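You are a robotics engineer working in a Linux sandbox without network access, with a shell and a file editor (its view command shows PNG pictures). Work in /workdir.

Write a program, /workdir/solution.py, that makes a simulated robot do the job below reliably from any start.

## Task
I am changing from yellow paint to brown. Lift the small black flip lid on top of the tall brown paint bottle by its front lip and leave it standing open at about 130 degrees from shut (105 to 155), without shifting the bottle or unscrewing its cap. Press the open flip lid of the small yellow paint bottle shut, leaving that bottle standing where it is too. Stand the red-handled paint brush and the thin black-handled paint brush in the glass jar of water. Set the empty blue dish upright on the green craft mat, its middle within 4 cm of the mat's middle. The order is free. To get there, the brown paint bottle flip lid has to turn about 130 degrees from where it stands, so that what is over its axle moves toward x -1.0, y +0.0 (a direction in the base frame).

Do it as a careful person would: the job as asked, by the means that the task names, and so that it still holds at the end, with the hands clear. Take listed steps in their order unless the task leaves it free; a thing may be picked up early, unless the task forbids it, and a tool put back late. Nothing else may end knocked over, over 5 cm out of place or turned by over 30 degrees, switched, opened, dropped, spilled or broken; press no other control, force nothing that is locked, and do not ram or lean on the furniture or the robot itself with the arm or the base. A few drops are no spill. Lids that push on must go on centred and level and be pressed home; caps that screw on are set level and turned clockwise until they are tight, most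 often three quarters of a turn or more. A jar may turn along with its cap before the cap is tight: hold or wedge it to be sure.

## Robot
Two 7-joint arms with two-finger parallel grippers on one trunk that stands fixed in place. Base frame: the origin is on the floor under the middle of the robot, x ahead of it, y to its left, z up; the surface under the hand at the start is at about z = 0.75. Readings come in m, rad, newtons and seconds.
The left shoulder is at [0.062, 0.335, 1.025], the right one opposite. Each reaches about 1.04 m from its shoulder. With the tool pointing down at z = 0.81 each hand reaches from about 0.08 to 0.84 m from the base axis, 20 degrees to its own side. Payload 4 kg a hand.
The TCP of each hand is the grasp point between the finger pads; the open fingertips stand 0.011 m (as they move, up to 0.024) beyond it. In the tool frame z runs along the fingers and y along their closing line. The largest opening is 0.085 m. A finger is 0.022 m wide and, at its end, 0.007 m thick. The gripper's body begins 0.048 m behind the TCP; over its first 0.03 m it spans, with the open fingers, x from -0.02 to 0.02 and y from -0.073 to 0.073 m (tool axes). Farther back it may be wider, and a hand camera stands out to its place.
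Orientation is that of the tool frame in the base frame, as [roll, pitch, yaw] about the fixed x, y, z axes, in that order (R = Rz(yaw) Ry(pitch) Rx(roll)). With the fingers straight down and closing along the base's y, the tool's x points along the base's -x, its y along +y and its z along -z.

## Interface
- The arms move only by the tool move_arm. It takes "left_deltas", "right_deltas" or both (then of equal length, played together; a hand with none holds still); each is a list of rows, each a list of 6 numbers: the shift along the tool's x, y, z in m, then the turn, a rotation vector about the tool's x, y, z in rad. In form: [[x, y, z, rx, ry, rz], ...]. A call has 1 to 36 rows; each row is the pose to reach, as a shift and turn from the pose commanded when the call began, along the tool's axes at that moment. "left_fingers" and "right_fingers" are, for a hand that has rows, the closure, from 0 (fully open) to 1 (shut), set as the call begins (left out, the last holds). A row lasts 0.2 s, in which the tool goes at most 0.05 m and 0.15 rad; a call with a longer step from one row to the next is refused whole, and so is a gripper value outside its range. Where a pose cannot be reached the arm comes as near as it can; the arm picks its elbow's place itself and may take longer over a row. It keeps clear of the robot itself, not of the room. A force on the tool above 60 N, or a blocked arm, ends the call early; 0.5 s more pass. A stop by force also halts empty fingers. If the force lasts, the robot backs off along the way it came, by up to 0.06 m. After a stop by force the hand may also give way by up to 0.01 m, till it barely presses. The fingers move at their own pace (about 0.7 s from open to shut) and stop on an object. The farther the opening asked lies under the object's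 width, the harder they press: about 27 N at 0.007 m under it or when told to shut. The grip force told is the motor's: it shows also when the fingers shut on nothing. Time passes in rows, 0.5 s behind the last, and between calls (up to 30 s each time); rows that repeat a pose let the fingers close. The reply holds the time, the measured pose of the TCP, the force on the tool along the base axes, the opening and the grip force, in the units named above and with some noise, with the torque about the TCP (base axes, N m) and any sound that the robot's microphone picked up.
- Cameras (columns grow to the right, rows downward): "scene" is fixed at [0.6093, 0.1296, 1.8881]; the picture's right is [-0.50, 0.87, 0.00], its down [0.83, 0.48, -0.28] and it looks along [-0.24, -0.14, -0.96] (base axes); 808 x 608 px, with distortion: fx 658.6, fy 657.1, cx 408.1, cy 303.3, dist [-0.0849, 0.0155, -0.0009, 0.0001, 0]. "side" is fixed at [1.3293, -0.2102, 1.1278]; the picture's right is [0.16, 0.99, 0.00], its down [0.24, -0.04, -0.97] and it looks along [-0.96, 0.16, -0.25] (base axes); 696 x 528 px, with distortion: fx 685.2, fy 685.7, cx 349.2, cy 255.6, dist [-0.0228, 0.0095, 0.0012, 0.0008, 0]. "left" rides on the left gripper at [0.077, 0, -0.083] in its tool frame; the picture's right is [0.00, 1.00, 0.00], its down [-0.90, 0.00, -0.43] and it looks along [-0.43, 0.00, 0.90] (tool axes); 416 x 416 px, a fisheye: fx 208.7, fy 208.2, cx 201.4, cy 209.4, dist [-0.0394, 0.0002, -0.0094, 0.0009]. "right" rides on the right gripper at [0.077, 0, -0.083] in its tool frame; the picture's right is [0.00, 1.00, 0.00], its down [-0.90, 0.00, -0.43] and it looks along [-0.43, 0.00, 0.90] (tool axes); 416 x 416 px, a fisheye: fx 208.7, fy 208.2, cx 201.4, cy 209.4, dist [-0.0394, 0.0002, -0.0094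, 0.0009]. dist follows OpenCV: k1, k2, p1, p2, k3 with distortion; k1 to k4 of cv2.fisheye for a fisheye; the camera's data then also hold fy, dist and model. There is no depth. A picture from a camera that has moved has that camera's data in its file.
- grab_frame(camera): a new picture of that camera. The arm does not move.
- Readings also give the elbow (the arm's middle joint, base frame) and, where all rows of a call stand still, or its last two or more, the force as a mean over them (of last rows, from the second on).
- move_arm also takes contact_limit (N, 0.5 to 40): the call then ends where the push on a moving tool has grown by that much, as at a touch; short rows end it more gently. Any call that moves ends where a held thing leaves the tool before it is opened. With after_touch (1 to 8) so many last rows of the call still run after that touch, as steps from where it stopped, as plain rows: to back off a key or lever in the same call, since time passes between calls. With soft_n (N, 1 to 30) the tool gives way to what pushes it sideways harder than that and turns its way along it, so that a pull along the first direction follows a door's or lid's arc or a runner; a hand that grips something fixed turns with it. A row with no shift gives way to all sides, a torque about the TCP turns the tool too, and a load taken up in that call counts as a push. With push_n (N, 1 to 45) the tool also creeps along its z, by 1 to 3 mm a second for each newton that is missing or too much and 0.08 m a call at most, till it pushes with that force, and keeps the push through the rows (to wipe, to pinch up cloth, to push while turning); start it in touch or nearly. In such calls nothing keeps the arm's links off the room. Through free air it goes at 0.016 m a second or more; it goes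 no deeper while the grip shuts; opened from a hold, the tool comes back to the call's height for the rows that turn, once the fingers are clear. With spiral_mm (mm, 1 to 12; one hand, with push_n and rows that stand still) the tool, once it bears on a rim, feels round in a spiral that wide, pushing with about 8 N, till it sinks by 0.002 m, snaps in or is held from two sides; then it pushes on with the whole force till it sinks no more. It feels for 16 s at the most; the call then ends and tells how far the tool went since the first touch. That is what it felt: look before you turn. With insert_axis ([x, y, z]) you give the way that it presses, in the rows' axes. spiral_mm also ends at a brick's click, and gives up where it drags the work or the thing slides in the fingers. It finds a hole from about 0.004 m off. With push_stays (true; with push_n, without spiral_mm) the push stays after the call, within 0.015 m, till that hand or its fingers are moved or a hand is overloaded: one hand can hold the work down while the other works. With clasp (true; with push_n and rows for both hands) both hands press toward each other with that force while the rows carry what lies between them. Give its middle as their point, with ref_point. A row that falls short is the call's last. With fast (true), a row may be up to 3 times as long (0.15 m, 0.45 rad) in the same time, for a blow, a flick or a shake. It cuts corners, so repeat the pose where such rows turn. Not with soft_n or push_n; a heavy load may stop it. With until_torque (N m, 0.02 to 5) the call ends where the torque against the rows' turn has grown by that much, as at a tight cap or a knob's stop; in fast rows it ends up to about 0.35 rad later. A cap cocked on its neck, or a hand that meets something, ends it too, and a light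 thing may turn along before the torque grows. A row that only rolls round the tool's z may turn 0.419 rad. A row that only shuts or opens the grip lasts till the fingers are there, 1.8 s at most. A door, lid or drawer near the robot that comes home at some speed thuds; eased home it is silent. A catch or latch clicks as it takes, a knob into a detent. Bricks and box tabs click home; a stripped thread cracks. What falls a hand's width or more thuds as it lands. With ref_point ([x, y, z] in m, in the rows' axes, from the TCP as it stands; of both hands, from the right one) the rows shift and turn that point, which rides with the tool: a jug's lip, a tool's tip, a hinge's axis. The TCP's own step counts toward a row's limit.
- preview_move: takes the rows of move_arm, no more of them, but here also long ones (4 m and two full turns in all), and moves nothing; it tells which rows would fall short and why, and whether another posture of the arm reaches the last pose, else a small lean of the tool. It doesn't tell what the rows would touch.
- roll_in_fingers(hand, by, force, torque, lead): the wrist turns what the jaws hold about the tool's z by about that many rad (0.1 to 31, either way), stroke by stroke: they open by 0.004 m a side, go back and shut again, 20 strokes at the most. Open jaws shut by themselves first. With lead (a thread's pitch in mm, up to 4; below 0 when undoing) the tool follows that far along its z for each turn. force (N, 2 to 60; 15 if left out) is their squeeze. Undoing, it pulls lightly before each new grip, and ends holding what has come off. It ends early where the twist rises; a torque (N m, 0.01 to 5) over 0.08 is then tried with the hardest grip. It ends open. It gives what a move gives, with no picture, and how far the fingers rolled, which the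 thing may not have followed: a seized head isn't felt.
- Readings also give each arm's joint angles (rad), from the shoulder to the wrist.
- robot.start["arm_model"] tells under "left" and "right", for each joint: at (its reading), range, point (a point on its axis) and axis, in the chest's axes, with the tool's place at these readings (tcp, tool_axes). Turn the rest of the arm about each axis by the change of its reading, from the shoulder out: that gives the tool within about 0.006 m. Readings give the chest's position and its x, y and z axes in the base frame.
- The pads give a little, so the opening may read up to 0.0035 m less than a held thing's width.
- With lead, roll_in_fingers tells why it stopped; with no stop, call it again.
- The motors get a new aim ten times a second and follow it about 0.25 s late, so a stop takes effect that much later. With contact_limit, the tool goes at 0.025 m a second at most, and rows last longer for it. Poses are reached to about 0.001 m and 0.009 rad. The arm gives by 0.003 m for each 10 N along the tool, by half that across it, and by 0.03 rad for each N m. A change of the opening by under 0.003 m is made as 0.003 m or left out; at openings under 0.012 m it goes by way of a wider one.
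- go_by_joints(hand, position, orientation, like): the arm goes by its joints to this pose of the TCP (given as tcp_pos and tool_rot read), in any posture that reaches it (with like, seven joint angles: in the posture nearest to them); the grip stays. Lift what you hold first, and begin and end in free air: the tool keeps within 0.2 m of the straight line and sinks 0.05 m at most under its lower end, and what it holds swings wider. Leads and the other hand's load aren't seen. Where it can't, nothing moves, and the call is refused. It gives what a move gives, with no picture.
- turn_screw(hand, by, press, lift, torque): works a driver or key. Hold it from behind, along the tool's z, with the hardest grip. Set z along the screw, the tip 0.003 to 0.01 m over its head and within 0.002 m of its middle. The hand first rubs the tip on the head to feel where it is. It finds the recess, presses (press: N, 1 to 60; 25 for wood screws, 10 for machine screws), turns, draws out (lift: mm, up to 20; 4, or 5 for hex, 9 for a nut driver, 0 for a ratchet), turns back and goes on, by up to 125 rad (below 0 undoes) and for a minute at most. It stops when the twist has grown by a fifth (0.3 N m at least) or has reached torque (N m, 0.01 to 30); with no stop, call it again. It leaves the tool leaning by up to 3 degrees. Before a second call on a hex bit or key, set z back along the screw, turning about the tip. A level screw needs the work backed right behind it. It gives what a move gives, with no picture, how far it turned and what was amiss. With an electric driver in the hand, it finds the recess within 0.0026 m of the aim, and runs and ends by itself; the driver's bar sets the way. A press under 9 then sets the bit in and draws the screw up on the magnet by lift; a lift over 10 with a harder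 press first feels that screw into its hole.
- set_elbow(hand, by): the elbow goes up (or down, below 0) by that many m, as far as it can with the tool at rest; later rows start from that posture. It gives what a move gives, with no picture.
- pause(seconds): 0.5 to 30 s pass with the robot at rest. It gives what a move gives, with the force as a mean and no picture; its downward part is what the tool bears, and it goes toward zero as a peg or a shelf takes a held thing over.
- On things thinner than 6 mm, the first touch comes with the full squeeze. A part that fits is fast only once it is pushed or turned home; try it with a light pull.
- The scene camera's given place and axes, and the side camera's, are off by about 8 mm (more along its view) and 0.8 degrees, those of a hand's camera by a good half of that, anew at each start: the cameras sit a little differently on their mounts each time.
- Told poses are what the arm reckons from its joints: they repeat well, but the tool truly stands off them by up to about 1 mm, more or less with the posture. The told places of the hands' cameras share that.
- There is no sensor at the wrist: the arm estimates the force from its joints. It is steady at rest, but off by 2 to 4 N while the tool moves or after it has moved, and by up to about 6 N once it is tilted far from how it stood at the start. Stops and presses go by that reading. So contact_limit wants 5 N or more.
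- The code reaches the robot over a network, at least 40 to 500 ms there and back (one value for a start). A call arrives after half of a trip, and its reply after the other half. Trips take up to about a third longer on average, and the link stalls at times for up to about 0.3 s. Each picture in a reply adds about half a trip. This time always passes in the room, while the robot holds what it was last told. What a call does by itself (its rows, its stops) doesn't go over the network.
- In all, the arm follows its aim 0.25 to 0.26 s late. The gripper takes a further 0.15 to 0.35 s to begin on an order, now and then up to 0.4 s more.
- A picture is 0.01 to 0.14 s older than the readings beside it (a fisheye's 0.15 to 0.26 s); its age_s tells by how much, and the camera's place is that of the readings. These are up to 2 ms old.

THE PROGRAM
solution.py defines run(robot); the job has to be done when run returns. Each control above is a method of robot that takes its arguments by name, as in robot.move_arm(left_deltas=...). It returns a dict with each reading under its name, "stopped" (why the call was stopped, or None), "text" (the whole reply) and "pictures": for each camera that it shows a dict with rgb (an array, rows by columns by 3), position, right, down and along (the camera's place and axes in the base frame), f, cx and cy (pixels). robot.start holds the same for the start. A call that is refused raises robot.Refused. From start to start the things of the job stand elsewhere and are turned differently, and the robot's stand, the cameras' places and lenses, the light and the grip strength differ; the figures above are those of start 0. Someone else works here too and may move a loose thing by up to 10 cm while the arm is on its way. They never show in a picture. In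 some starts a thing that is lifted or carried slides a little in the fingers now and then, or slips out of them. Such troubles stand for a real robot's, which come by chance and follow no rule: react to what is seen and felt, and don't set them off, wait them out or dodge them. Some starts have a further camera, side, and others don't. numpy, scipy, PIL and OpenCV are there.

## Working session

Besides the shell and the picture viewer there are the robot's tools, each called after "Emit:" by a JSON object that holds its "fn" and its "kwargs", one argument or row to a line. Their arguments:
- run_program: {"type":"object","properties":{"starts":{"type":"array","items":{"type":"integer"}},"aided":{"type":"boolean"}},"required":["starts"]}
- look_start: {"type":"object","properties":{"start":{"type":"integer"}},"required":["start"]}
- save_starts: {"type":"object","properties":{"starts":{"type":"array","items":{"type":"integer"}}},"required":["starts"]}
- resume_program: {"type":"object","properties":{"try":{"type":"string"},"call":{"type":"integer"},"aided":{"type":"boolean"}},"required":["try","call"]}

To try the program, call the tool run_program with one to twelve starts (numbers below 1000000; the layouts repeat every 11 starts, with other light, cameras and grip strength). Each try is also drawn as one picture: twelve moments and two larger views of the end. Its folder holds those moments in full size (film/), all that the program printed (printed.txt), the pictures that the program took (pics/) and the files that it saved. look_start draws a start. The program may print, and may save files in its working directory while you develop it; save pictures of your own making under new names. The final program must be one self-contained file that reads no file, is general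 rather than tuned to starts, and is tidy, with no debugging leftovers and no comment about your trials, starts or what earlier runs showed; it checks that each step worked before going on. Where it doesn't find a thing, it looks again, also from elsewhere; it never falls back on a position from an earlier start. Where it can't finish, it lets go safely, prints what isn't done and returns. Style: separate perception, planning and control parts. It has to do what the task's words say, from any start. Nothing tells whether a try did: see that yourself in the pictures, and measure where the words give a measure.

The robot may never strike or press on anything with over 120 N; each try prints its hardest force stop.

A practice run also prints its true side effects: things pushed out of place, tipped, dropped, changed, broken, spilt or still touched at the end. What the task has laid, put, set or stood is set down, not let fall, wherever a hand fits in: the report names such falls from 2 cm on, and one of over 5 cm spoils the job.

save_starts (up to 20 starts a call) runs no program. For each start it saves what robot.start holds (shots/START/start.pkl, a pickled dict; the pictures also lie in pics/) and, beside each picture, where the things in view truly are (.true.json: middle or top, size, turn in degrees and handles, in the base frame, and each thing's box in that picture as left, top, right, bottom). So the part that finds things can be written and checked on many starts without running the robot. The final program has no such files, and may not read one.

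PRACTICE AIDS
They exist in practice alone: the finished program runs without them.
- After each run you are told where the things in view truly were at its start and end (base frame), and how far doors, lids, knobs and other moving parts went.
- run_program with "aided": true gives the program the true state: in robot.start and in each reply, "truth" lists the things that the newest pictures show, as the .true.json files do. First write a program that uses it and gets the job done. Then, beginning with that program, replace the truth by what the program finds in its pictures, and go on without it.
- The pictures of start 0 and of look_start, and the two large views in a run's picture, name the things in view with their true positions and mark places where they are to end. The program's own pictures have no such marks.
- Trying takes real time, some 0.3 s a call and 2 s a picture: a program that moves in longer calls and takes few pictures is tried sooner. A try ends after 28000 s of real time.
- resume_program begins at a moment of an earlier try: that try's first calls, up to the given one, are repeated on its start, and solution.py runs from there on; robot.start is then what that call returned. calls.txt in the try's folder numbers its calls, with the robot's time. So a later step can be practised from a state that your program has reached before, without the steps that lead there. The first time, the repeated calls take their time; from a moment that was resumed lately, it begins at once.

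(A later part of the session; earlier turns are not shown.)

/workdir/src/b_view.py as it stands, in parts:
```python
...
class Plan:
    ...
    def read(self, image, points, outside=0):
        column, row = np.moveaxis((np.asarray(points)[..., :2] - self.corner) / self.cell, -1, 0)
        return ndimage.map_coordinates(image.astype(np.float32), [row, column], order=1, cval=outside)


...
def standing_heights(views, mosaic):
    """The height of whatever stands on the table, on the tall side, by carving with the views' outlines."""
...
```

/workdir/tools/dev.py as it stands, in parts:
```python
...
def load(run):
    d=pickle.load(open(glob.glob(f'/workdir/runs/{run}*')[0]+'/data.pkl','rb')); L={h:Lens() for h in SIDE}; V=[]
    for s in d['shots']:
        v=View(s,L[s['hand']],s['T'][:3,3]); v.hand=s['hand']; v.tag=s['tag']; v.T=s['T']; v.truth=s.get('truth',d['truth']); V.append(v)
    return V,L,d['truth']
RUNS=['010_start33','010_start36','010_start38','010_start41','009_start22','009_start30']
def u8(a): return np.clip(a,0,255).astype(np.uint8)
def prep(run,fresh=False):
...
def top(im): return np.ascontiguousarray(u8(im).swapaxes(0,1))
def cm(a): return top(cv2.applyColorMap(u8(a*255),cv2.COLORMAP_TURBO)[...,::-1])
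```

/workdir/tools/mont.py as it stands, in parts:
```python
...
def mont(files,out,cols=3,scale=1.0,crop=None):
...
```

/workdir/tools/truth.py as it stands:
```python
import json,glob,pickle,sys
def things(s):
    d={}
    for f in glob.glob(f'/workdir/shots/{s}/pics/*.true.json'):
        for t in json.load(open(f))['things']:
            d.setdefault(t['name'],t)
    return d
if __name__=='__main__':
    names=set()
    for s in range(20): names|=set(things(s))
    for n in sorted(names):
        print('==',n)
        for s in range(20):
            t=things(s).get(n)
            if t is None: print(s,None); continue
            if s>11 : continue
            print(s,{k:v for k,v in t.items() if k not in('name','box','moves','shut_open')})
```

```bash
cd /workdir; cat src/b_wfind.py
```

```text
def log_ratio(colours, a, b):
    return np.log((colours[..., a] + 8) / (colours[..., b] + 8))


def blackness(colours):
    return ramp(colours @ LUMA, 105, 65) * ramp(np.abs(log_ratio(colours, 0, 2)), 0.75, 0.25)


def yellowness(colours):
    return ramp(log_ratio(colours, 0, 2), 0.55, 0.8) * ramp(colours @ LUMA, 80, 120)


def pinkness(colours):
    return ramp(log_ratio(colours, 0, 1) - log_ratio(colours, 1, 2), 0.04, 0.12) * ramp(colours @ LUMA, 90, 125)


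def blueness(colours):
    return ramp(log_ratio(colours, 2, 0), -0.15, 0.25)


def deep_blueness(colours):
    return blueness(colours) * ramp(log_ratio(colours, 2, 1), 0.11, 0.18)


def greenness(colours):
    return ramp(log_ratio(colours, 1, 0), 0.25, 0.45) * ramp(log_ratio(colours, 1, 2), -0.02, 0.05) * ramp(
        log_ratio(colours, 1, 2), 0.35, 0.25)


def lightness(colours):
    return np.log(colours @ LUMA + 10)


def darkness(colours):
    return -lightness(colours)


def redness(colours):
    return log_ratio(colours, 0, 1)


def agreed(views, points, likeness):
    """The mean likeness that the nearer views give each point."""
    total = count = 0
    for view in views:
        colours, seen = view.sample(points)
        seen &= apart(points, view.eye) < 1.3 * (view.eye[2] - points[..., 2])
        total, count = total + likeness(colours) * seen, count + seen
    return total / np.maximum(count, min(3, len(views)))


def ring_mean(image, plan, inner, outer):
    """For each cell, the image's mean between two distances from it."""
    reach = int(outer / plan.cell) + 2
    distance = np.hypot(*np.mgrid[-reach:reach + 1, -reach:reach + 1])
    kernel = np.clip(np.minimum(distance - inner / plan.cell, outer / plan.cell - distance) + 0.5, 0, 1)
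    return cv2.filter2D(image.astype(np.float32), -1, kernel / kernel.sum(), borderType=cv2.BORDER_CONSTANT)


def peak(score, plan, z):
    row, column = np.unravel_index(score.argmax(), score.shape)
    return plan.point(row, column, z), float(score[row, column])


def climb(score, steps):
    """The changes, about as large as these steps, that make the score highest."""
    simplex = np.vstack([np.zeros(len(steps)), np.eye(len(steps))])
    options = dict(initial_simplex=simplex, xatol=0.03, fatol=np.inf, maxfev=100 * len(steps))
    return minimize(lambda x: -score(x * steps), simplex[0], method="Nelder-Mead", options=options).x * steps


class Outlines:
    """Scores the outline of convex solids against a colour in several views."""

    SIZE = 256

    def __init__(self, views, centre, reach, likeness):
        self.crops = []
        for view in views:
            middle = view.project(centre)
            if view.shows(middle):
                scale = 2 * reach / norm(centre - view.eye) * view.focal[0] / self.SIZE
                corner = middle - scale * self.SIZE / 2
                pixels = (corner + scale * np.indices((self.SIZE,) * 2)[::-1].transpose(1, 2, 0)).astype(np.float32)
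                colours = cv2.remap(view.raw, pixels, None, cv2.INTER_LINEAR) * view.gain
                vote = ((2 * likeness(colours) - 1) * view.shows(pixels)).astype(np.float32)
                self.crops.append((view, corner, scale, vote))

    def measure(self, solids):
        """For each view, the votes inside the outline and its area."""
        out = []
        for view, corner, scale, vote in self.crops:
            mask = np.zeros(vote.shape, np.uint8)
            for solid in solids:
                hull = cv2.convexHull(np.round((view.project(solid) - corner) / scale * 16).astype(np.int32))
                cv2.fillConvexPoly(mask, hull, 1, cv2.LINE_8, 4)
            area = cv2.countNonZero(mask)
            out.append((cv2.mean(vote, mask)[0] * area, max(area, 1)))
        return np.reshape(out, (-1, 2))

    def score(self, solids):
        return self.measure(solids)[:, 0].sum()

    def shares(self, solids):
        votes, areas = self.measure(solids).T
        return (votes / areas + 1) / 2


@dataclass(frozen=True)
class Dish:
    foot: np.ndarray
    RADIUS, FOOT_RADIUS, HEIGHT = 0.036, 0.024, 0.029

    def solids(self):
        return [np.vstack([circle(self.foot, self.FOOT_RADIUS), circle(self.foot + UP * self.HEIGHT, self.RADIUS)])]


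def find_dish(views, table, centre, reach):
    plan = Plan(centre, reach, 0.002)
    points = plan.points(table + 0.8 * Dish.HEIGHT)
    inside = ring_mean(agreed(views, points, deep_blueness), plan, -1, 0.03)
    spot, score = peak(inside - ring_mean(agreed(views, points, blueness), plan, 0.042, 0.05), plan, table)
    if score < 0.4:
        return None
    outlines = Outlines(views, spot + UP * 0.02, 0.06, blueness)
    change = climb(lambda d: outlines.score(Dish(spot + [*d, 0]).solids()), np.full(2, 0.003))
    return Dish(spot + [*change, 0])


@dataclass(frozen=True)
class Jar:
    foot: np.ndarray
    RADIUS, RIM, HEIGHT = 0.035, 0.030, 0.095

    @property
    def mouth(self):
        return self.foot + UP * self.HEIGHT

    def solids(self):
        return [np.vstack([circle(self.foot, self.RADIUS), circle(self.mouth, self.RADIUS)])]


def find_jar(views, table, centre, reach):
    """The glass shows by its rim: a thin dark ring that the views agree on at the jar's height."""
    plan, total, count = Plan(centre, reach, 0.0015), 0, 0
    points = plan.points(table + Jar.HEIGHT - 0.001)
    cells = np.indices(plan.shape, np.float32)[::-1].transpose(1, 2, 0)
    for view in views:
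        colours, seen = view.sample(points)
        shade, arcs = blur(darkness(colours), 0.6), 0
        for way in circle(np.zeros(3), 1 / plan.cell, 28)[:, :2].astype(np.float32):
            inner, rim, outer = (cv2.remap(shade, cells + way * (Jar.RIM + off), None, cv2.INTER_LINEAR)
                                 for off in (-0.004, 0, 0.004))
            arcs = arcs + np.tanh((rim - np.maximum(inner, outer)) / 0.1) / 28
        weight = shrink(seen, Jar.RIM / plan.cell) * ramp(apart(points, view.eye) / (view.eye[2] - points[..., 2]), 1.2, 0.5)
        total, count = total + np.maximum(arcs, 0) * weight, count + weight
    score = total / np.maximum(count, 0.6 * min(len(views), 3))
    spot, best = peak(score, plan, table)
    find_jar.score = best, np.max(score * (apart(points, spot) > 0.015))
    return Jar(spot) if best > 0.3 else None


@dataclass(frozen=True)
class Mat:
    foot: np.ndarray
    SIZE = 0.216, 0.166


def find_mat(views, table, centre, reach):
    """Fits the mat's rectangle to the green, so that a covered part doesn't move its middle."""
    plan = Plan(centre, reach, 0.003)
    green = greenness(fused(views, plan.points(table + 0.002), 0.4)[0]).astype(np.float32)
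    offsets, best = Plan((0, 0), 0.15, plan.cell).points(0.0), (None, 0.0)
    for angle in rad(np.arange(0, 180, 3)):
        inside = (np.abs(offsets @ turn([0, 0, angle]))[..., :2] < np.divide(Mat.SIZE, 2)).all(-1)
        score = cv2.filter2D(green, -1, inside / inside.sum(), borderType=cv2.BORDER_CONSTANT)
        best = max(best, peak(score, plan, table), key=lambda found: found[1])
    find_mat.score = best[1]
    return Mat(best[0]) if best[1] > 0.4 else None


@dataclass(frozen=True)
class Bottle:
    """A paint bottle; front is the bearing of its shut lid's lip, and swing how far the lid stands open."""
    radius: float
    shoulder: float
    cap_radius: float
    cap_top: float
    hinge: float
    colour: object
    foot: np.ndarray = None
    front: float = 0.0
    swing: float = 0.0
    LID, LIP = 0.005, 0.0022

    @property
    def pivot(self):
        return self.foot + UP * self.cap_top - heading(self.front) * self.hinge

    def on_lid(self, points, swing):
        """Points given from the pivot of the shut lid (ahead, left, up), once it has swung open so far."""
        return carry(pose(self.pivot, turn([0, 0, self.front]) @ turn([0, -swing, 0])), points)

    def top(self):
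        cap = [circle(self.foot + UP * (self.cap_top - drop), self.cap_radius) for drop in (0, 0.014)]
        lid = [circle([self.hinge, 0, rise], self.cap_radius) for rise in (0, self.LID)]
        lip = itertools.product((self.hinge, self.hinge + self.cap_radius + self.LIP), (-0.005, 0.005), (0.002, 0.004))
        strap = itertools.product((self.hinge - self.cap_radius - 0.0007, self.hinge), (-0.004, 0.004), (0, 0.003))
        return [np.vstack(cap)] + [self.on_lid(part, self.swing) for part in (np.vstack(lid), list(lip), list(strap))]

    def solids(self):
        return [np.vstack([circle(self.foot + UP * z, self.radius) for z in (0, self.shoulder)])] + self.top()


BROWN = Bottle(radius=0.026, shoulder=0.126, cap_radius=0.0132, cap_top=0.146, hinge=0.0143, colour=pinkness)
YELLOW = Bottle(radius=0.017, shoulder=0.072, cap_radius=0.012, cap_top=0.092, hinge=0.0123, colour=yellowness)


def find_bottle(kind, views, table, centre, reach):
    """A black cap at the bottle's height, over a shoulder of its colour."""
    plan = Plan(centre, reach, 0.002)
    black = agreed(views, plan.points(table + kind.cap_top), blackness)
    cap = ring_mean(black, plan, -1, 0.8 * kind.cap_radius) - ring_mean(black, plan, 0.022, 0.03)
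    body = agreed(views, plan.points(table + kind.shoulder), kind.colour)
    body = ring_mean(body, plan, kind.cap_radius, kind.radius)
    spot, score = peak(cap * ramp(body, 0, 0.3), plan, table)
    find_bottle.score = score, np.max(cap * ramp(body, 0, 0.3) * (apart(plan.points(0), spot) > 0.025))
    return replace(kind, foot=spot) if score > 0.3 else None


def fit_lid(bottle, views, fronts):
    """The bottle with its place, its lid's bearing (near one of fronts) and its swing fitted to close views."""
    outlines = Outlines(views, bottle.foot + UP * bottle.cap_top, 0.045, blackness)
    plain = outlines.shares(bottle.top()[:1]) > 0.6
    outlines.crops = list(itertools.compress(outlines.crops, plain))
    if len(outlines.crops) < 2:
        return None

    def changed(start, d):
        return replace(start, foot=start.foot + d[:3], front=start.front + d[3], swing=abs(start.swing + d[4]))

    def refined(start):
        steps = np.array([0.001, 0.001, 0.001, 0.15, 0.15])
        return changed(start, climb(lambda d: outlines.score(changed(start, d).top()), steps))

    def best(options):
        return max(options, key=lambda option: outlines.score(option.top()))

    swings = rad(np.arange(0, 180, 15))
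    for _ in range(2):
        bottle = refined(best(replace(bottle, front=front, swing=swing) for front in fronts for swing in swings))
    if len(fronts) > 1:
        about = replace(bottle, front=bottle.front + np.pi, foot=bottle.foot + heading(bottle.front) * 0.0005)
        bottle = best([bottle, refined(about)])
    return bottle


@dataclass(frozen=True)
class Brush:
    """A paint brush; axis runs from the bristles' tip to the handle's end."""
    name: str
    length: float
    head: float
    thick: float
    thin: float
    colour: object
    tip: np.ndarray = None
    axis: np.ndarray = None

    def at(self, along):
        return self.tip + np.multiply.outer(along, self.axis)

    def radius(self, along):
        return np.interp(along, [self.head + 0.02, self.length], [self.thick / 2, self.thin / 2])

    def moved(self, T):
        return replace(self, tip=carry(T, self.tip), axis=T[:3, :3] @ self.axis)


RED = Brush("red", length=0.19, head=0.05, thick=0.010, thin=0.005, colour=redness)
BLACK = Brush("black", length=0.18, head=0.05, thick=0.0075, thin=0.0035, colour=darkness)


def ridge(middle, one_side, other_side):
    return np.tanh((middle - np.maximum(one_side, other_side)) / 0.2)


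def brush_marks(brush, view, along):
    """How much each place along the brush stands out from both its sides as it should, and whether it shows."""
    spine = brush.at(along)
    aside = unit(np.cross(brush.axis, spine - view.eye))
    wide = brush.radius(along) + np.where(along < 0.02, 0.007, 0.003)
    colours, seen = view.sample(spine + np.multiply.outer([0, -0.35, 0.35, -1, 1], aside * wide[:, None]))
    value = np.where(along < brush.head, lightness(colours), brush.colour(colours))
    return ridge(value[:3].mean(0), value[3], value[4]), seen.all(0)


def brush_score(brush, views):
    along = np.arange(0.002, brush.length, 0.002)
    return np.mean([np.mean(marks * seen) for marks, seen in (brush_marks(brush, view, along) for view in views)])


def find_brush(kind, views, table, centre, reach, rise=0.004):
    """A lying brush: a thin bar of the handle's colour that runs on into a light head."""
    plan = Plan(centre, reach, 0.0015)
    colours = fused(views, plan.points(table + rise))[0]
    layers = blur(np.dstack([kind.colour(colours), lightness(colours), ramp(colours @ LUMA, 200, 160)]), 0.7)
    side, (handle, head) = int(np.hypot(*plan.shape)), np.round(np.array([kind.length - kind.head, kind.head]) / plan.cell)
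    flank, found = int(round((kind.thick / 2 + 0.003) / plan.cell)), []
    for angle in rad(np.arange(0, 180, 2)):
        R = turn([0, 0, angle])[:2, :2]
        warp = np.column_stack([R, np.array(plan.shape[::-1]) / 2 - R @ [side / 2, side / 2]])
        turned = cv2.warpAffine(layers, warp, (side, side), flags=cv2.INTER_LINEAR | cv2.WARP_INVERSE_MAP,
                                borderMode=cv2.BORDER_REPLICATE)
        sides = np.roll(turned, flank, 0), np.roll(turned, -flank, 0)
        marks = ridge(turned, *sides)
        marks[..., 0] *= 0.5 + 0.5 * np.maximum(*sides)[..., 2]
        bars = [cv2.blur(marks[..., i], (int(size), 1)) for i, size in enumerate((handle, head))]
        for way in (1, -1):
            score = np.roll(bars[0], -way * int((handle + head) / 2), 1) * (0.25 + np.maximum(bars[1], 0))
            row, column = np.unravel_index(score.argmax(), score.shape)
            x, y = warp @ [column - way * head / 2, row, 1]
            found.append((score[row, column], replace(kind, tip=plan.point(y, x, table + rise), axis=way * heading(angle))))
    score, brush = max(found, key=lambda option: option[0])
    find_brush.score = score, max([s for s, b in found if apart(b.at(0.09), brush.at(0.09)) > 0.03] or [0])
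    return brush if score > 0.2 else None


def fit_brush(brush, views):
    """A lying brush fitted closely to the views; one view leaves its height as it is."""
    aside = unit(np.cross(UP, brush.axis))

    def changed(d):
        rises = d[3:] if len(d) > 3 else (0, 0)
        tip = brush.tip + aside * d[0] + brush.axis * d[2] + UP * rises[0]
        end = brush.at(brush.length + d[2]) + aside * d[1] + UP * rises[1]
        return replace(brush, tip=tip, axis=unit(end - tip))

    steps = np.array([0.0015, 0.0015, 0.003] + [0.003, 0.003] * (len(views) > 1))
    return changed(climb(lambda d: brush_score(changed(d), views), steps))
```

```bash
cd /workdir; cat src/kin.py; cat tools/dev.py; cat /tmp/tf.py; cat /tmp/e8.py
```

```text
class Kinematics:
    """An arm's joints, solved with the elbow on top."""

    FREE = [0, 1, 3, 4, 5, 6]

    def __init__(self, start, hand):
        model = start["arm_model"][hand]
        chest = pose(start["chest position"], np.transpose(start["chest axes"]))
        self.zero = np.array(model["at"])
        self.low, self.high = np.transpose(model["range"])
        self.points = carry(chest, model["point"])
        self.axes = unit(np.array(model["axis"]) @ chest[:3, :3].T)
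        self.tool = chest @ pose(model["tcp"], frame(model["tool_axes"][2], model["tool_axes"][0]))
        self.shoulder = self.points[1]

    def forward(self, joints):
        """The tool's pose, and each joint's point and axis."""
        R, t = np.eye(3), np.zeros(3)
        points, axes = np.empty((7, 3)), np.empty((7, 3))
        for i, angle in enumerate(joints - self.zero):
            points[i], axes[i] = R @ self.points[i] + t, R @ self.axes[i]
            R = R @ turn(self.axes[i] * angle)
            t = points[i] - R @ self.points[i]
        return pose(t, R) @ self.tool, points, axes

    def spans(self, T):
        return 0.25 < norm(backed(T, WRIST)[:3, 3] - self.shoulder) < ARM_SPAN

    def solve(self, T, joints):
        """The joint angles for a pose, found from these on and not held to their ranges, or None."""
        joints = joints.copy()
        for _ in range(60):
            now, points, axes = self.forward(joints)
            error = np.r_[T[:3, 3] - now[:3, 3], 0.3 * turn_vector(T[:3, :3] @ now[:3, :3].T)]
            if norm(error) < 1e-3:
                return joints
            J = np.vstack([np.cross(axes, now[:3, 3] - points).T, 0.3 * axes.T])[:, self.FREE]
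            step = np.linalg.solve(J.T @ J + 1e-4 * np.eye(6), J.T @ error)
            joints[self.FREE] += step / max(1.0, np.abs(step).max() / 0.4)
        return None

    def posture(self, poses, near):
        """(joint angles at the first pose, least room to a joint's end along the way), or None."""
        if not all(self.spans(T) for T in poses):
            return None
        facing = bearing(backed(poses[0], WRIST)[:3, 3] - self.shoulder) * self.axes[0, 2]
        track = [np.array([facing, 0.6, 0, 1.4, 0, 1.1, 0])]
        for T in [poses[0]] + through(poses, 0.08, 0.2):
            track.append(self.solve(T, track[-1]))
            if track[-1] is None:
                return None
        track, options = np.array(track[1:]), []
        if len(track) > 1 and np.abs(np.diff(track, axis=0)).max() > 1.0:
            return None
        for q in (track, track * [1, 1, 1, 1, 1, -1, 1] + [0, 0, 0, 0, np.pi, 0, np.pi]):
            q = q - 2 * np.pi * np.round((q.min(0) + q.max(0)) / (4 * np.pi))
            room = np.minimum(q - self.low, self.high - q).min()
            options.append((min(room, 0.3) - 0.02 * np.abs(q[0] - near).sum(), room, q[0]))
        _, room, joints = max(options, key=lambda option: option[0])
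        return (joints, room) if room > 0.03 else None


import pickle,glob,sys,time,os
os.chdir('/workdir')
for f in sorted(glob.glob('/workdir/src/[a-c]_*.py')): exec(compile(open(f).read(),f,'exec'))
sys.path.insert(0,'/workdir/tools')
from mont import mont
from truth import things as _things
np.set_printoptions(precision=4,suppress=True,linewidth=170)
def load(run):
    d=pickle.load(open(glob.glob(f'/workdir/runs/{run}*')[0]+'/data.pkl','rb')); L={h:Lens() for h in SIDE}; V=[]
    for s in d['shots']:
        v=View(s,L[s['hand']],s['T'][:3,3]); v.hand=s['hand']; v.tag=s['tag']; v.T=s['T']; v.truth=s.get('truth',d['truth']); V.append(v)
    return V,L,d['truth']
RUNS=['010_start33','010_start36','010_start38','010_start41','009_start22','009_start30']
def u8(a): return np.clip(a,0,255).astype(np.uint8)
def prep(run,fresh=False):
    f=f'/tmp/cal2_{run}.pkl'; V,L,tr=load(run); S=[v for v in V if v.tag=='survey']
    if fresh or not os.path.exists(f):
        tb=calibrate(S,0.75); M=Mosaic(S,tb)
        for v in V: M.match(v)
        pickle.dump((tb,{h:l.mount for h,l in L.items()},[(v.nudge,v.gain) for v in V],M.colours,M.count),open(f,'wb'))
    tb,ls,ns,col,cnt=pickle.load(open(f,'rb'))
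    for h in L: L[h].mount=ls[h]
    for v,n in zip(V,ns): v.nudge,v.gain=n
    M=Mosaic.__new__(Mosaic); M.table=tb; M.plan=Plan(WORKSPACE[0], np.add(WORKSPACE[1], 0.1), 0.002); M.floor=M.plan.points(tb+0.002); M.colours,M.count=col,cnt
    return V,S,M,tr,tb
def top(im): return np.ascontiguousarray(u8(im).swapaxes(0,1))
def cm(a): return top(cv2.applyColorMap(u8(a*255),cv2.COLORMAP_TURBO)[...,::-1])
exec(open('/workdir/tools/dev.py').read())
def e(p,t): return None if p is None else ((np.array(p)-t)[:2]*1000).round(1).tolist()
r2=lambda x:np.round(np.array(x,float),2).tolist()
for run in RUNS:
    V,S,M,tr,tb=prep(run,len(sys.argv)>1); T=_things(int(run[9:])%11); T={**tr,**T}; C=lambda n:np.array(T[n]['centre']); t0=time.time(); print(run,'%.4f'%tb)
    d=find_dish(S,tb,*WORKSPACE); j=find_jar(S,tb,*WORKSPACE); js=find_jar.score; j2=find_jar([v for v in V if 'jar' in v.tag][:1],tb,C('brush water jar'),0.15)
    print('  dish',e(d and d.foot,C('blue mixing dish')),'jar',e(j and j.foot,C('brush water jar')),r2(js),e(j2 and j2.foot,C('brush water jar')),r2(find_jar.score),'%.1fs'%(time.time()-t0))
    for k,n,tag in((BROWN,'brown paint bottle cap','brown paint bottle'),(YELLOW,'yellow paint bottle cap','yellow paint bottle cap')):
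        t0=time.time(); b=find_bottle(k,S,tb,*WORKSPACE); f=b and fit_lid(b,[v for v in V if v.tag==tag],rad(np.arange(0,360,15)))
        print('  ',n[:6],f and (e(f.foot,C(n)),'z%.4f'%f.foot[2],r2(np.degrees([f.front,f.swing]))),end='')
    print()
    for k,n,i in((RED,'flat paint brush',1),(BLACK,'round paint brush',0)):
        t0=time.time(); b=find_brush(k,S,tb,*WORKSPACE); sc=find_brush.score; low=[v for v in V if 'low' in v.tag]; low=low[i if run[2]=='0' else 1-i]
        f=b and fit_brush(b,[low])
        print('  ',k.name,r2(sc),*[(e(x.at(k.length/2),C(n)),r2(np.degrees(bearing(x.axis)))) for x in(b,f) if x],end='')
    print()
WRIST=0.31; ARM_SPAN=0.728
import pickle,time
def run(robot):
    warnings.simplefilter('ignore')
    CAM=np.array([0.077,0,-0.083]); st={'r':robot.start}; truth={}; log=[]; shots=[]
    K={h:Kinematics(robot.start,h) for h in SIDE}
    def meas(h): return pose(st['r'][h+'_tcp_pos'],Rotation.from_euler('xyz',st['r'][h+'_tool_rot']).as_matrix())
    def note(h,T,kind,t0,w0):
        M=meas(h); log.append(f"{kind} {h} {T[:3,3].round(2)} err {((M[:3,3]-T[:3,3])*1000).round(1)} {norm(turn_vector(M[:3,:3].T@T[:3,:3])):.3f} q {np.round(st['r'][h+'_joint angles'],1)} dt {st['r']['time']-t0:.1f} real {time.time()-w0:.1f} {'OUT' if 'out of reach' in st['r']['text'] else ''}")
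    def go(h,T):
        t0=st['r']['time']; w0=time.time(); inv=np.linalg.inv(meas(h))
        rows=[[*map(float,(inv@P)[:3,3]),*map(float,turn_vector((inv@P)[:3,:3]))] for P in through([meas(h),T],0.04,0.12)+[T]]
        st['r']=robot.move_arm(**{h+'_deltas':rows}); note(h,T,'go',t0,w0)
    def jump(h,T):
        t0=st['r']['time']; w0=time.time(); q,_=K[h].posture([T],np.array(st['r'][h+'_joint angles']))
        st['r']=robot.go_by_joints(hand=h,position=T[:3,3].tolist(),orientation=Rotation.from_matrix(T[:3,:3]).as_euler('xyz').tolist(),like=q.tolist()); note(h,T,'jump',t0,w0)
    def snap(h,tag):
        r=robot.grab_frame(camera=h); p=dict(r['pictures'][h]); p['hand']=h; p['tag']=tag; p['T']=meas(h); shots.append(p)
        for t in r['truth']: truth[t['name']]=t
        p['truth']=dict(truth)
    S=[((0.32,0.36),(0.50,0.30),60),((0.30,0.10),(0.45,0.15),40),((0.50,0.02),(0.52,0.18),90),((0.48,0.24),(0.48,0.24),110),((0.68,0.14),(0.68,0.14),150),((0.72,0.36),(0.72,0.36),190),((0.52,0.36),(0.66,0.30),240),((0.50,0.48),(0.50,0.32),130)]
    park={h:pose([0.25,s*0.62,1.08],tool(rad(s*170))) for h,s in SIDE.items()}
    jump('right',park['right'])
    for h,s in SIDE.items():
        for e,t,az in S:
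            e=np.array([e[0],s*e[1],1.11]); t=np.array([t[0],s*t[1],0.75]); jump(h,putting(CAM,e,frame(t-e,-heading(rad(s*az))))); snap(h,'survey')
        names=['brown paint bottle'] if h=='left' else ['yellow paint bottle cap','brush water jar','round paint brush']
        for n in names:
            c=np.array(truth[n]['centre']); z=1.045
            if 'round' in n:
                go(h,pose([min(c[0],0.70),c[1]-0.03,0.96],tool(rad(-90)))); snap(h,n)
                for x in(c[0],c[0]-0.115): go(h,pose([min(x,0.76),c[1]-0.03,0.90],tool(rad(-90)))); go(h,pose([min(x,0.76),c[1]-0.03,0.84],tool(rad(-90)))); snap(h,n+' low'); go(h,pose([min(x,0.76),c[1]-0.03,0.90],tool(rad(-90))))
                go(h,pose([0.5,-0.4,1.05],tool(rad(-90))))
                continue
            for dx,dy in((0,0),(0.07,-s*0.05),(-0.07,-s*0.05),(0,s*0.06)):
                go(h,putting(CAM,np.array([c[0]+dx,c[1]+dy,z]),tool(rad(s*110)))); snap(h,n)
        go(h,shifted(meas(h),UP*0.05)); jump(h,park[h])
    pickle.dump(dict(shots=shots,truth=truth),open('data.pkl','wb')); open('log.txt','w').write('\n'.join(log))
```

View /workdir/start0/pics/000_scene.png

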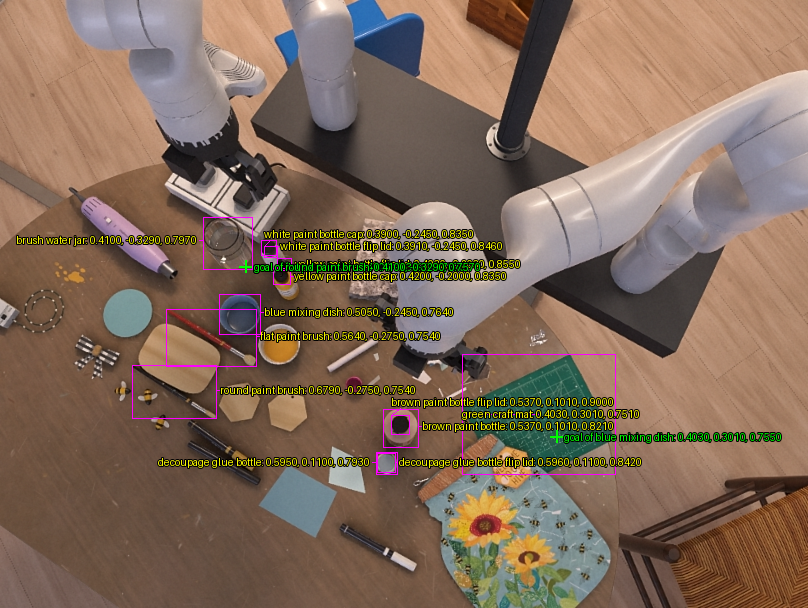

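```bash
cd /workdir; cat tools/lib.py tools/truth.py tools/mont.py tools/show.py; python3 - <<'E'
import sys; sys.path.insert(0,'tools')
from truth import things
for n,t in things(0).items(): print(n, {k:v for k,v in t.items() if k not in('name','box')})
E
```

```text
import numpy as np, cv2, json, pickle
from scipy.spatial.transform import Rotation as Rot
def unit(v):
    v=np.asarray(v,float); return v/np.linalg.norm(v)
def pose(p,R):
    T=np.eye(4); T[:3,:3]=R; T[:3,3]=p; return T
def frame(z,x):
    z=unit(z); x=np.asarray(x,float); x=unit(x-z*(x@z)); return np.column_stack([x,np.cross(z,x),z])
def rotv(v): return Rot.from_rotvec(v).as_matrix()
def tool(az,tilt=0.,roll=0.):
    """fingers lean toward azimuth az by tilt; camera on the side az+180 (below) when roll=0, above when roll=180"""
    a,t=np.radians(az),np.radians(tilt); d=np.array([np.cos(a),np.sin(a),0])
    z=d*np.sin(t)+np.array([0,0,-np.cos(t)]); x=-d*np.cos(t)+np.array([0,0,-np.sin(t)])
    return frame(z,x)@rotv([0,0,np.radians(roll)])
CAM=np.array([0.077,0,-0.083]); LOOK=unit([-0.43,0,0.90])
def look_pose(target,dist,R):
    return pose(np.asarray(target)-R@(LOOK*dist+CAM),R)
class Bot:
    def __init__(s,robot):
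        s.r=robot; s.last=robot.start; s.cmd={h:s.meas(h) for h in('left','right')}; s.tr=robot.start.get('truth')
    def meas(s,h,r=None):
        r=r or s.last
        return pose(r[h+'_tcp_pos'],Rot.from_euler('xyz',r[h+'_tool_rot']).as_matrix())
    def interp(s,A,B,step=0.04,turn=0.12,n=None):
        rv=Rot.from_matrix(A[:3,:3].T@B[:3,:3]).as_rotvec(); d=B[:3,3]-A[:3,3]
        n=n or max(1,int(np.ceil(max(np.linalg.norm(d)/step,np.linalg.norm(rv)/turn))))
        return [pose(A[:3,3]+d*k/n,A[:3,:3]@rotv(rv*k/n)) for k in range(1,n+1)]
    def play(s,h,path,grip=None,**kw):
        while path:
            part,path=path[:36],path[36:]
            inv=np.linalg.inv(s.meas(h)); rows=[]
            for T in part:
                D=inv@T; rows.append([*map(float,D[:3,3]),*map(float,Rot.from_matrix(D[:3,:3]).as_rotvec())])
            a={h+'_deltas':rows}
            if grip is not None: a[h+'_fingers']=float(grip)
            s.last=s.r.move_arm(**a,**kw)
            s.cmd[h]=part[-1]; M=s.meas(h)
            err=M[:3,3]-part[-1][:3,3]; ang=np.linalg.norm(Rot.from_matrix(M[:3,:3].T@part[-1][:3,:3]).as_rotvec())
            txt=[l for l in s.last['text'].split('\n') if not l.startswith(('left_','right_','time','chest')) and 'joints allow' not in l]
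            print(h,'t%.1f'%s.last['time'],M[:3,3].round(4),'err',(err*1000).round(1),'%.3f'%ang,'F',s.last[h+'_force'],'w',s.last[h+'_grip_width'],s.last[h+'_grip_force'],[t[:60] for t in txt] or "")
            if s.last['stopped'] or np.linalg.norm(err)>0.01 or ang>0.05:
                s.cmd[h]=M
                if s.last['stopped']: break
        return s.last
    def go(s,h,*Ts,step=0.04,turn=0.12,grip=None,**kw):
        path=[]; A=s.meas(h)
        for T in Ts: path+=s.interp(A,T,step,turn); A=T
        return s.play(h,path,grip,**kw)
    def snap(s,cam,name):
        r=s.r.grab_frame(camera=cam); s.tr=r.get('truth')
        p=r['pictures'][cam]
        d=dict(p); d['truth']=r.get('truth'); d['read']={k:v for k,v in s.last.items() if k not in('pictures','truth','arm_model')}
        pickle.dump(d,open(f'{name}.pkl','wb'))
        return p
    def truth(s,name):
        for t in s.tr or []:
            if t['name']==name: return t

    def jump(s,h,T,like):
        s.last=s.r.go_by_joints(hand=h,position=[float(v) for v in T[:3,3]],orientation=[float(v) for v in Rot.from_matrix(T[:3,:3]).as_euler('xyz')],like=[float(v) for v in like])
        print('jump',h,'t%.1f'%s.last['time'],s.last[h+'_tcp_pos'],s.last[h+'_joint angles'],s.last['stopped'])
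    def state(s,cam,*names):
        s.tr=s.r.grab_frame(camera=cam).get('truth')
        print('   TRUE',[(n[:12],{k:v for k,v in (s.truth(n) or {}).items() if k in('centre','now','tilt','yaw')}) for n in names])
import json,glob,pickle,sys
def things(s):
    d={}
    for f in glob.glob(f'/workdir/shots/{s}/pics/*.true.json'):
        for t in json.load(open(f))['things']:
            d.setdefault(t['name'],t)
    return d
if __name__=='__main__':
    names=set()
    for s in range(20): names|=set(things(s))
    for n in sorted(names):
        print('==',n)
        for s in range(20):
            t=things(s).get(n)
            if t is None: print(s,None); continue
            if s>11 : continue
            print(s,{k:v for k,v in t.items() if k not in('name','box','moves','shut_open')})
import sys
from PIL import Image, ImageDraw
def mont(files,out,cols=3,scale=1.0,crop=None):
    ims=[]
    for f in files:
        im=Image.open(f).convert('RGB') if isinstance(f,str) else Image.fromarray(f)
        if crop: im=im.crop(crop)
        im=im.resize((int(im.width*scale),int(im.height*scale)),Image.LANCZOS)
        if isinstance(f,str): ImageDraw.Draw(im).text((2,2),f[-28:],fill=(255,255,0))
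        ims.append(im)
    W=max(i.width for i in ims);H=max(i.height for i in ims)
    rows=(len(ims)+cols-1)//cols
    m=Image.new('RGB',(W*cols,H*rows))
    for j,im in enumerate(ims): m.paste(im,((j%cols)*W,(j//cols)*H))
    m.save(out)
if __name__=='__main__':
    out,cols,scale=sys.argv[1],int(sys.argv[2]),float(sys.argv[3])
    fs=sys.argv[4:]; crop=None
    if fs[0].startswith('c='): crop=tuple(map(int,fs[0][2:].split(','))); fs=fs[1:]
    mont(fs,out,cols,scale,crop)
import sys,pickle,glob,numpy as np
sys.path.insert(0,'/workdir/tools')
from mont import mont
run=sorted(glob.glob('/workdir/runs/'+sys.argv[1]+'*'))[-1]; cols=int(sys.argv[2]); scale=float(sys.argv[3]); ns=sys.argv[4:]; crop=None
if ns[0].startswith('c='): crop=tuple(map(int,ns[0][2:].split(','))); ns=ns[1:]
g=lambda a:((a/255.)**0.7*255).astype('uint8')
mont([g(pickle.load(open(f'{run}/{n}.pkl','rb'))['rgb']) for n in ns],'/workdir/view/m.png',cols,scale,crop)
brown paint bottle flip lid {'centre': [0.537, 0.101, 0.9], 'handles': [[0.552, 0.101, 0.9]], 'moves': 'turns', 'axis': [0.0, -1.0, 0.0], 'pivot': [0.523, 0.101, 0.896], 'now': -0.0, 'shut_open': [0.0, 165.0]}
flat paint brush {'centre': [0.564, -0.275, 0.754], 'size': [0.018, 0.01, 0.19], 'yaw': -180.0, 'tilt': 90, 'foot_top_z': [0.746, 0.763]}
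brush water jar {'centre': [0.41, -0.329, 0.797], 'size': [0.07, 0.069, 0.095], 'yaw': 6.0, 'tilt': 0, 'foot_top_z': [0.75, 0.845]}
round paint brush {'centre': [0.679, -0.275, 0.754], 'size': [0.008, 0.008, 0.18], 'yaw': -179.0, 'tilt': 89, 'foot_top_z': [0.747, 0.76]}
blue mixing dish {'centre': [0.505, -0.245, 0.764], 'size': [0.072, 0.07, 0.029], 'yaw': 90.0, 'tilt': 0, 'foot_top_z': [0.75, 0.779]}
green craft mat {'centre': [0.403, 0.301, 0.751], 'size': [0.216, 0.166, 0.002], 'yaw': 145.0, 'tilt': 0, 'foot_top_z': [0.75, 0.752]}
yellow paint bottle flip lid {'centre': [0.403, -0.203, 0.855], 'handles': [[0.4, -0.203, 0.867]], 'moves': 'turns', 'axis': [0.17, -0.98, 0.0], 'pivot': [0.408, -0.202, 0.842], 'now': 100.0, 'shut_open': [0.0, 165.0]}
brown paint bottle cap {'centre': [0.537, 0.101, 0.889], 'size': [0.027, 0.026, 0.014], 'yaw': 90.0, 'tilt': 0, 'foot_top_z': [0.882, 0.896]}
brown paint bottle {'centre': [0.537, 0.101, 0.821], 'size': [0.052, 0.052, 0.143], 'yaw': 90.0, 'tilt': 0, 'foot_top_z': [0.75, 0.893]}
decoupage glue bottle flip lid {'centre': [0.596, 0.11, 0.842], 'handles': [[0.61, 0.112, 0.842]], 'moves': 'turns', 'axis': [0.14, -0.99, 0.0], 'pivot': [0.581, 0.108, 0.838], 'now': -0.0, 'shut_open': [0.0, 165.0]}
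decoupage glue bottle cap {'centre': [0.595, 0.11, 0.832], 'size': [0.027, 0.026, 0.014], 'yaw': 98.0, 'tilt': 0, 'foot_top_z': [0.825, 0.838]}
white paint bottle flip lid {'centre': [0.391, -0.245, 0.846], 'handles': [[0.403, -0.248, 0.846]], 'moves': 'turns', 'axis': [-0.26, -0.97, 0.0], 'pivot': [0.378, -0.242, 0.842], 'now': -0.0, 'shut_open': [0.0, 165.0]}
loaded glue stick {'centre': [0.237, 0.011, 0.881], 'moves': 'slides', 'axis': [0.56, -0.57, -0.6], 'now': 0.0, 'shut_open': [0.0, 0.055]}
white paint bottle cap {'centre': [0.39, -0.245, 0.835], 'size': [0.024, 0.023, 0.014], 'yaw': 75.0, 'tilt': 0, 'foot_top_z': [0.828, 0.842]}
yellow paint bottle cap {'centre': [0.42, -0.2, 0.835], 'size': [0.024, 0.023, 0.014], 'yaw': 100.0, 'tilt': 0, 'foot_top_z': [0.828, 0.842]}
decoupage glue bottle {'centre': [0.595, 0.11, 0.793], 'size': [0.034, 0.034, 0.085], 'yaw': 98.0, 'tilt': 0, 'foot_top_z': [0.75, 0.835]}
```

```bash
cd /workdir; python3 - <<'E'
import sys; sys.path.insert(0,'tools')
from truth import things
N=['brown paint bottle cap','yellow paint bottle cap','white paint bottle cap','brush water jar','blue mixing dish','green craft mat','flat paint brush','round paint brush']
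print([n[:8] for n in N])
for s in range(11):
    T=things(s)
    print(s,*[(('%.3f,%.3f/%d'%(*T[n]['centre'][:2],T[n]['yaw'])) if n in T else '-').ljust(18) for n in N])
E
cat solution.py | head -5; ls runs; ls shots/0/pics; python3 - <<'E'
import pickle
d=pickle.load(open('/workdir/shots/0/start.pkl','rb')); print(d.keys()); print(d['arm_model']['right']['range']); print(d['text'][:1500])
E
```

```text
['brown pa', 'yellow p', 'white pa', 'brush wa', 'blue mix', 'green cr', 'flat pai', 'round pa']
0 0.537,0.101/90     0.420,-0.200/100   0.390,-0.245/75    0.410,-0.329/6     0.505,-0.245/90    0.403,0.301/145    0.564,-0.275/-180  0.679,-0.275/-179 
1 0.537,0.051/90     0.420,-0.250/100   0.390,-0.295/75    0.415,-0.373/-82   0.505,-0.295/90    0.403,0.251/145    0.564,-0.325/-180  0.679,-0.325/-179 
2 0.587,0.101/90     0.470,-0.200/100   0.440,-0.245/75    0.461,-0.338/0     0.555,-0.245/90    0.453,0.301/145    0.614,-0.275/-180  0.729,-0.275/-179 
3 0.637,0.101/90     0.520,-0.200/100   0.490,-0.245/75    0.546,-0.336/-179  0.605,-0.245/90    0.503,0.301/145    0.664,-0.275/-180  0.779,-0.275/-179 
4 0.587,0.151/90     0.470,-0.150/100   0.440,-0.195/75    0.469,-0.277/-174  0.555,-0.195/90    0.453,0.351/145    0.614,-0.225/-180  0.729,-0.225/-179 
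5 -                  0.470,-0.200/100   0.440,-0.245/75    0.518,-0.336/-178  0.555,-0.245/90    0.453,0.301/145    0.614,-0.275/-180  0.729,-0.275/-179 
6 -                  0.520,-0.200/100   0.490,-0.245/75    0.525,-0.335/90    0.605,-0.245/90    0.504,0.300/145    0.664,-0.275/-180  0.779,-0.275/-179 
7 0.537,0.150/90     0.420,-0.150/100   0.390,-0.195/75    0.425,-0.285/90    0.505,-0.195/90    0.404,0.350/145    0.564,-0.225/-180  0.679,-0.225/-179 
8 0.587,0.051/90     0.470,-0.250/100   0.440,-0.295/75    0.475,-0.385/90    0.555,-0.295/90    0.453,0.251/145    0.614,-0.325/-180  0.729,-0.325/-179 
9 0.587,0.150/90     0.470,-0.150/100   0.440,-0.195/75    0.475,-0.285/90    0.555,-0.195/90    0.454,0.350/145    0.614,-0.225/-180  0.729,-0.225/-179 
10 0.537,0.100/90     0.420,-0.200/100   0.390,-0.245/75    0.425,-0.335/90    0.505,-0.245/90    0.404,0.300/145    0.564,-0.275/-180  0.679,-0.275/-179 
"""Changing from yellow paint to brown at a craft table.

Opens the brown bottle's flip lid, shuts the yellow bottle's, sets the blue dish on the green mat
and stands the red and the black brush in the water jar.

002_start0
003_start0
004_start0
005_start0
006_start0
007_start0
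008_start0
008_start11
009_start22
009_start25
009_start30
010_start33
010_start36
010_start38
010_start41
000_left.json
000_left.png
000_left.true.json
000_right.json
000_right.png
000_right.true.json
000_scene.json
000_scene.png
000_scene.true.json
000_side.json
000_side.png
000_side.true.json
dict_keys(['stopped', 'text', 'time', 'left_tcp_pos', 'left_tool_rot', 'left_force', 'left_torque', 'left_grip_width', 'left_grip_force', 'left_joint angles', 'left_elbow', 'right_tcp_pos', 'right_tool_rot', 'right_force', 'right_torque', 'right_grip_width', 'right_grip_force', 'right_joint angles', 'right_elbow', 'chest position', 'chest axes', 'pictures', 'arm_model'])
[[-3.05433, 3.05433], [-2.19911, 2.19911], [-3.05433, 3.05433], [0.03491, 2.53073], [-3.05433, 3.05433], [-2.04204, 2.04204], [-3.05433, 3.05433]]
time: 0.0
left_tcp_pos: [0.4512, 0.0863, 1.0904]
left_tool_rot: [-3.14, -0.002, -3.138]
left_force: [0.0, 0.0, 0.0]
left_torque: [0.0, 0.0, 0.0]
left_grip_width: 0.0851
left_grip_force: 0.0
left_joint angles: [0.311, 0.386, -0.38, 1.264, 0.138, 1.518, 2.464]
left_elbow: [0.2099, 0.288, 1.4159]
right_tcp_pos: [0.3981, -0.2301, 1.1504]
right_tool_rot: [3.141, 0.0, 3.141]
right_force: [0.0, 0.0, 0.0]
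right_torque: [0.0, 0.0, 0.0]
right_grip_width: 0.0851
right_grip_force: 0.1
right_joint angles: [-0.674, 0.272, -1.276, 1.401, 0.262, 1.655, 2.573]
right_elbow: [0.138, -0.4049, 1.4322]
chest position: [0.0002, -0.0, 1.0247]
chest axes: [[1.0, 0.0004, 0.0], [-0.0004, 1.0, 0.0], [0.0, 0.0, 1.0]]
```

```bash
cd /workdir; cat > /tmp/v1.py <<'E'
exec(open('/workdir/tools/dev.py').read())
ims=[]
for run in RUNS[:2]:
    V,S,M,tr,tb=prep(run); t0=time.time()
    plan,H=standing_heights(S,M); print(time.time()-t0)
    im=cv2.resize(u8(M.colours),None,fx=1,fy=1)
    Hm=plan.read(H,M.floor)
    ims+= [top(M.colours), cm(Hm/0.18)]
mont(ims,'/workdir/view/m.png',2,0.9)
E
python3 /tmp/v1.py
```

```text
3.189702033996582
3.477454662322998
```

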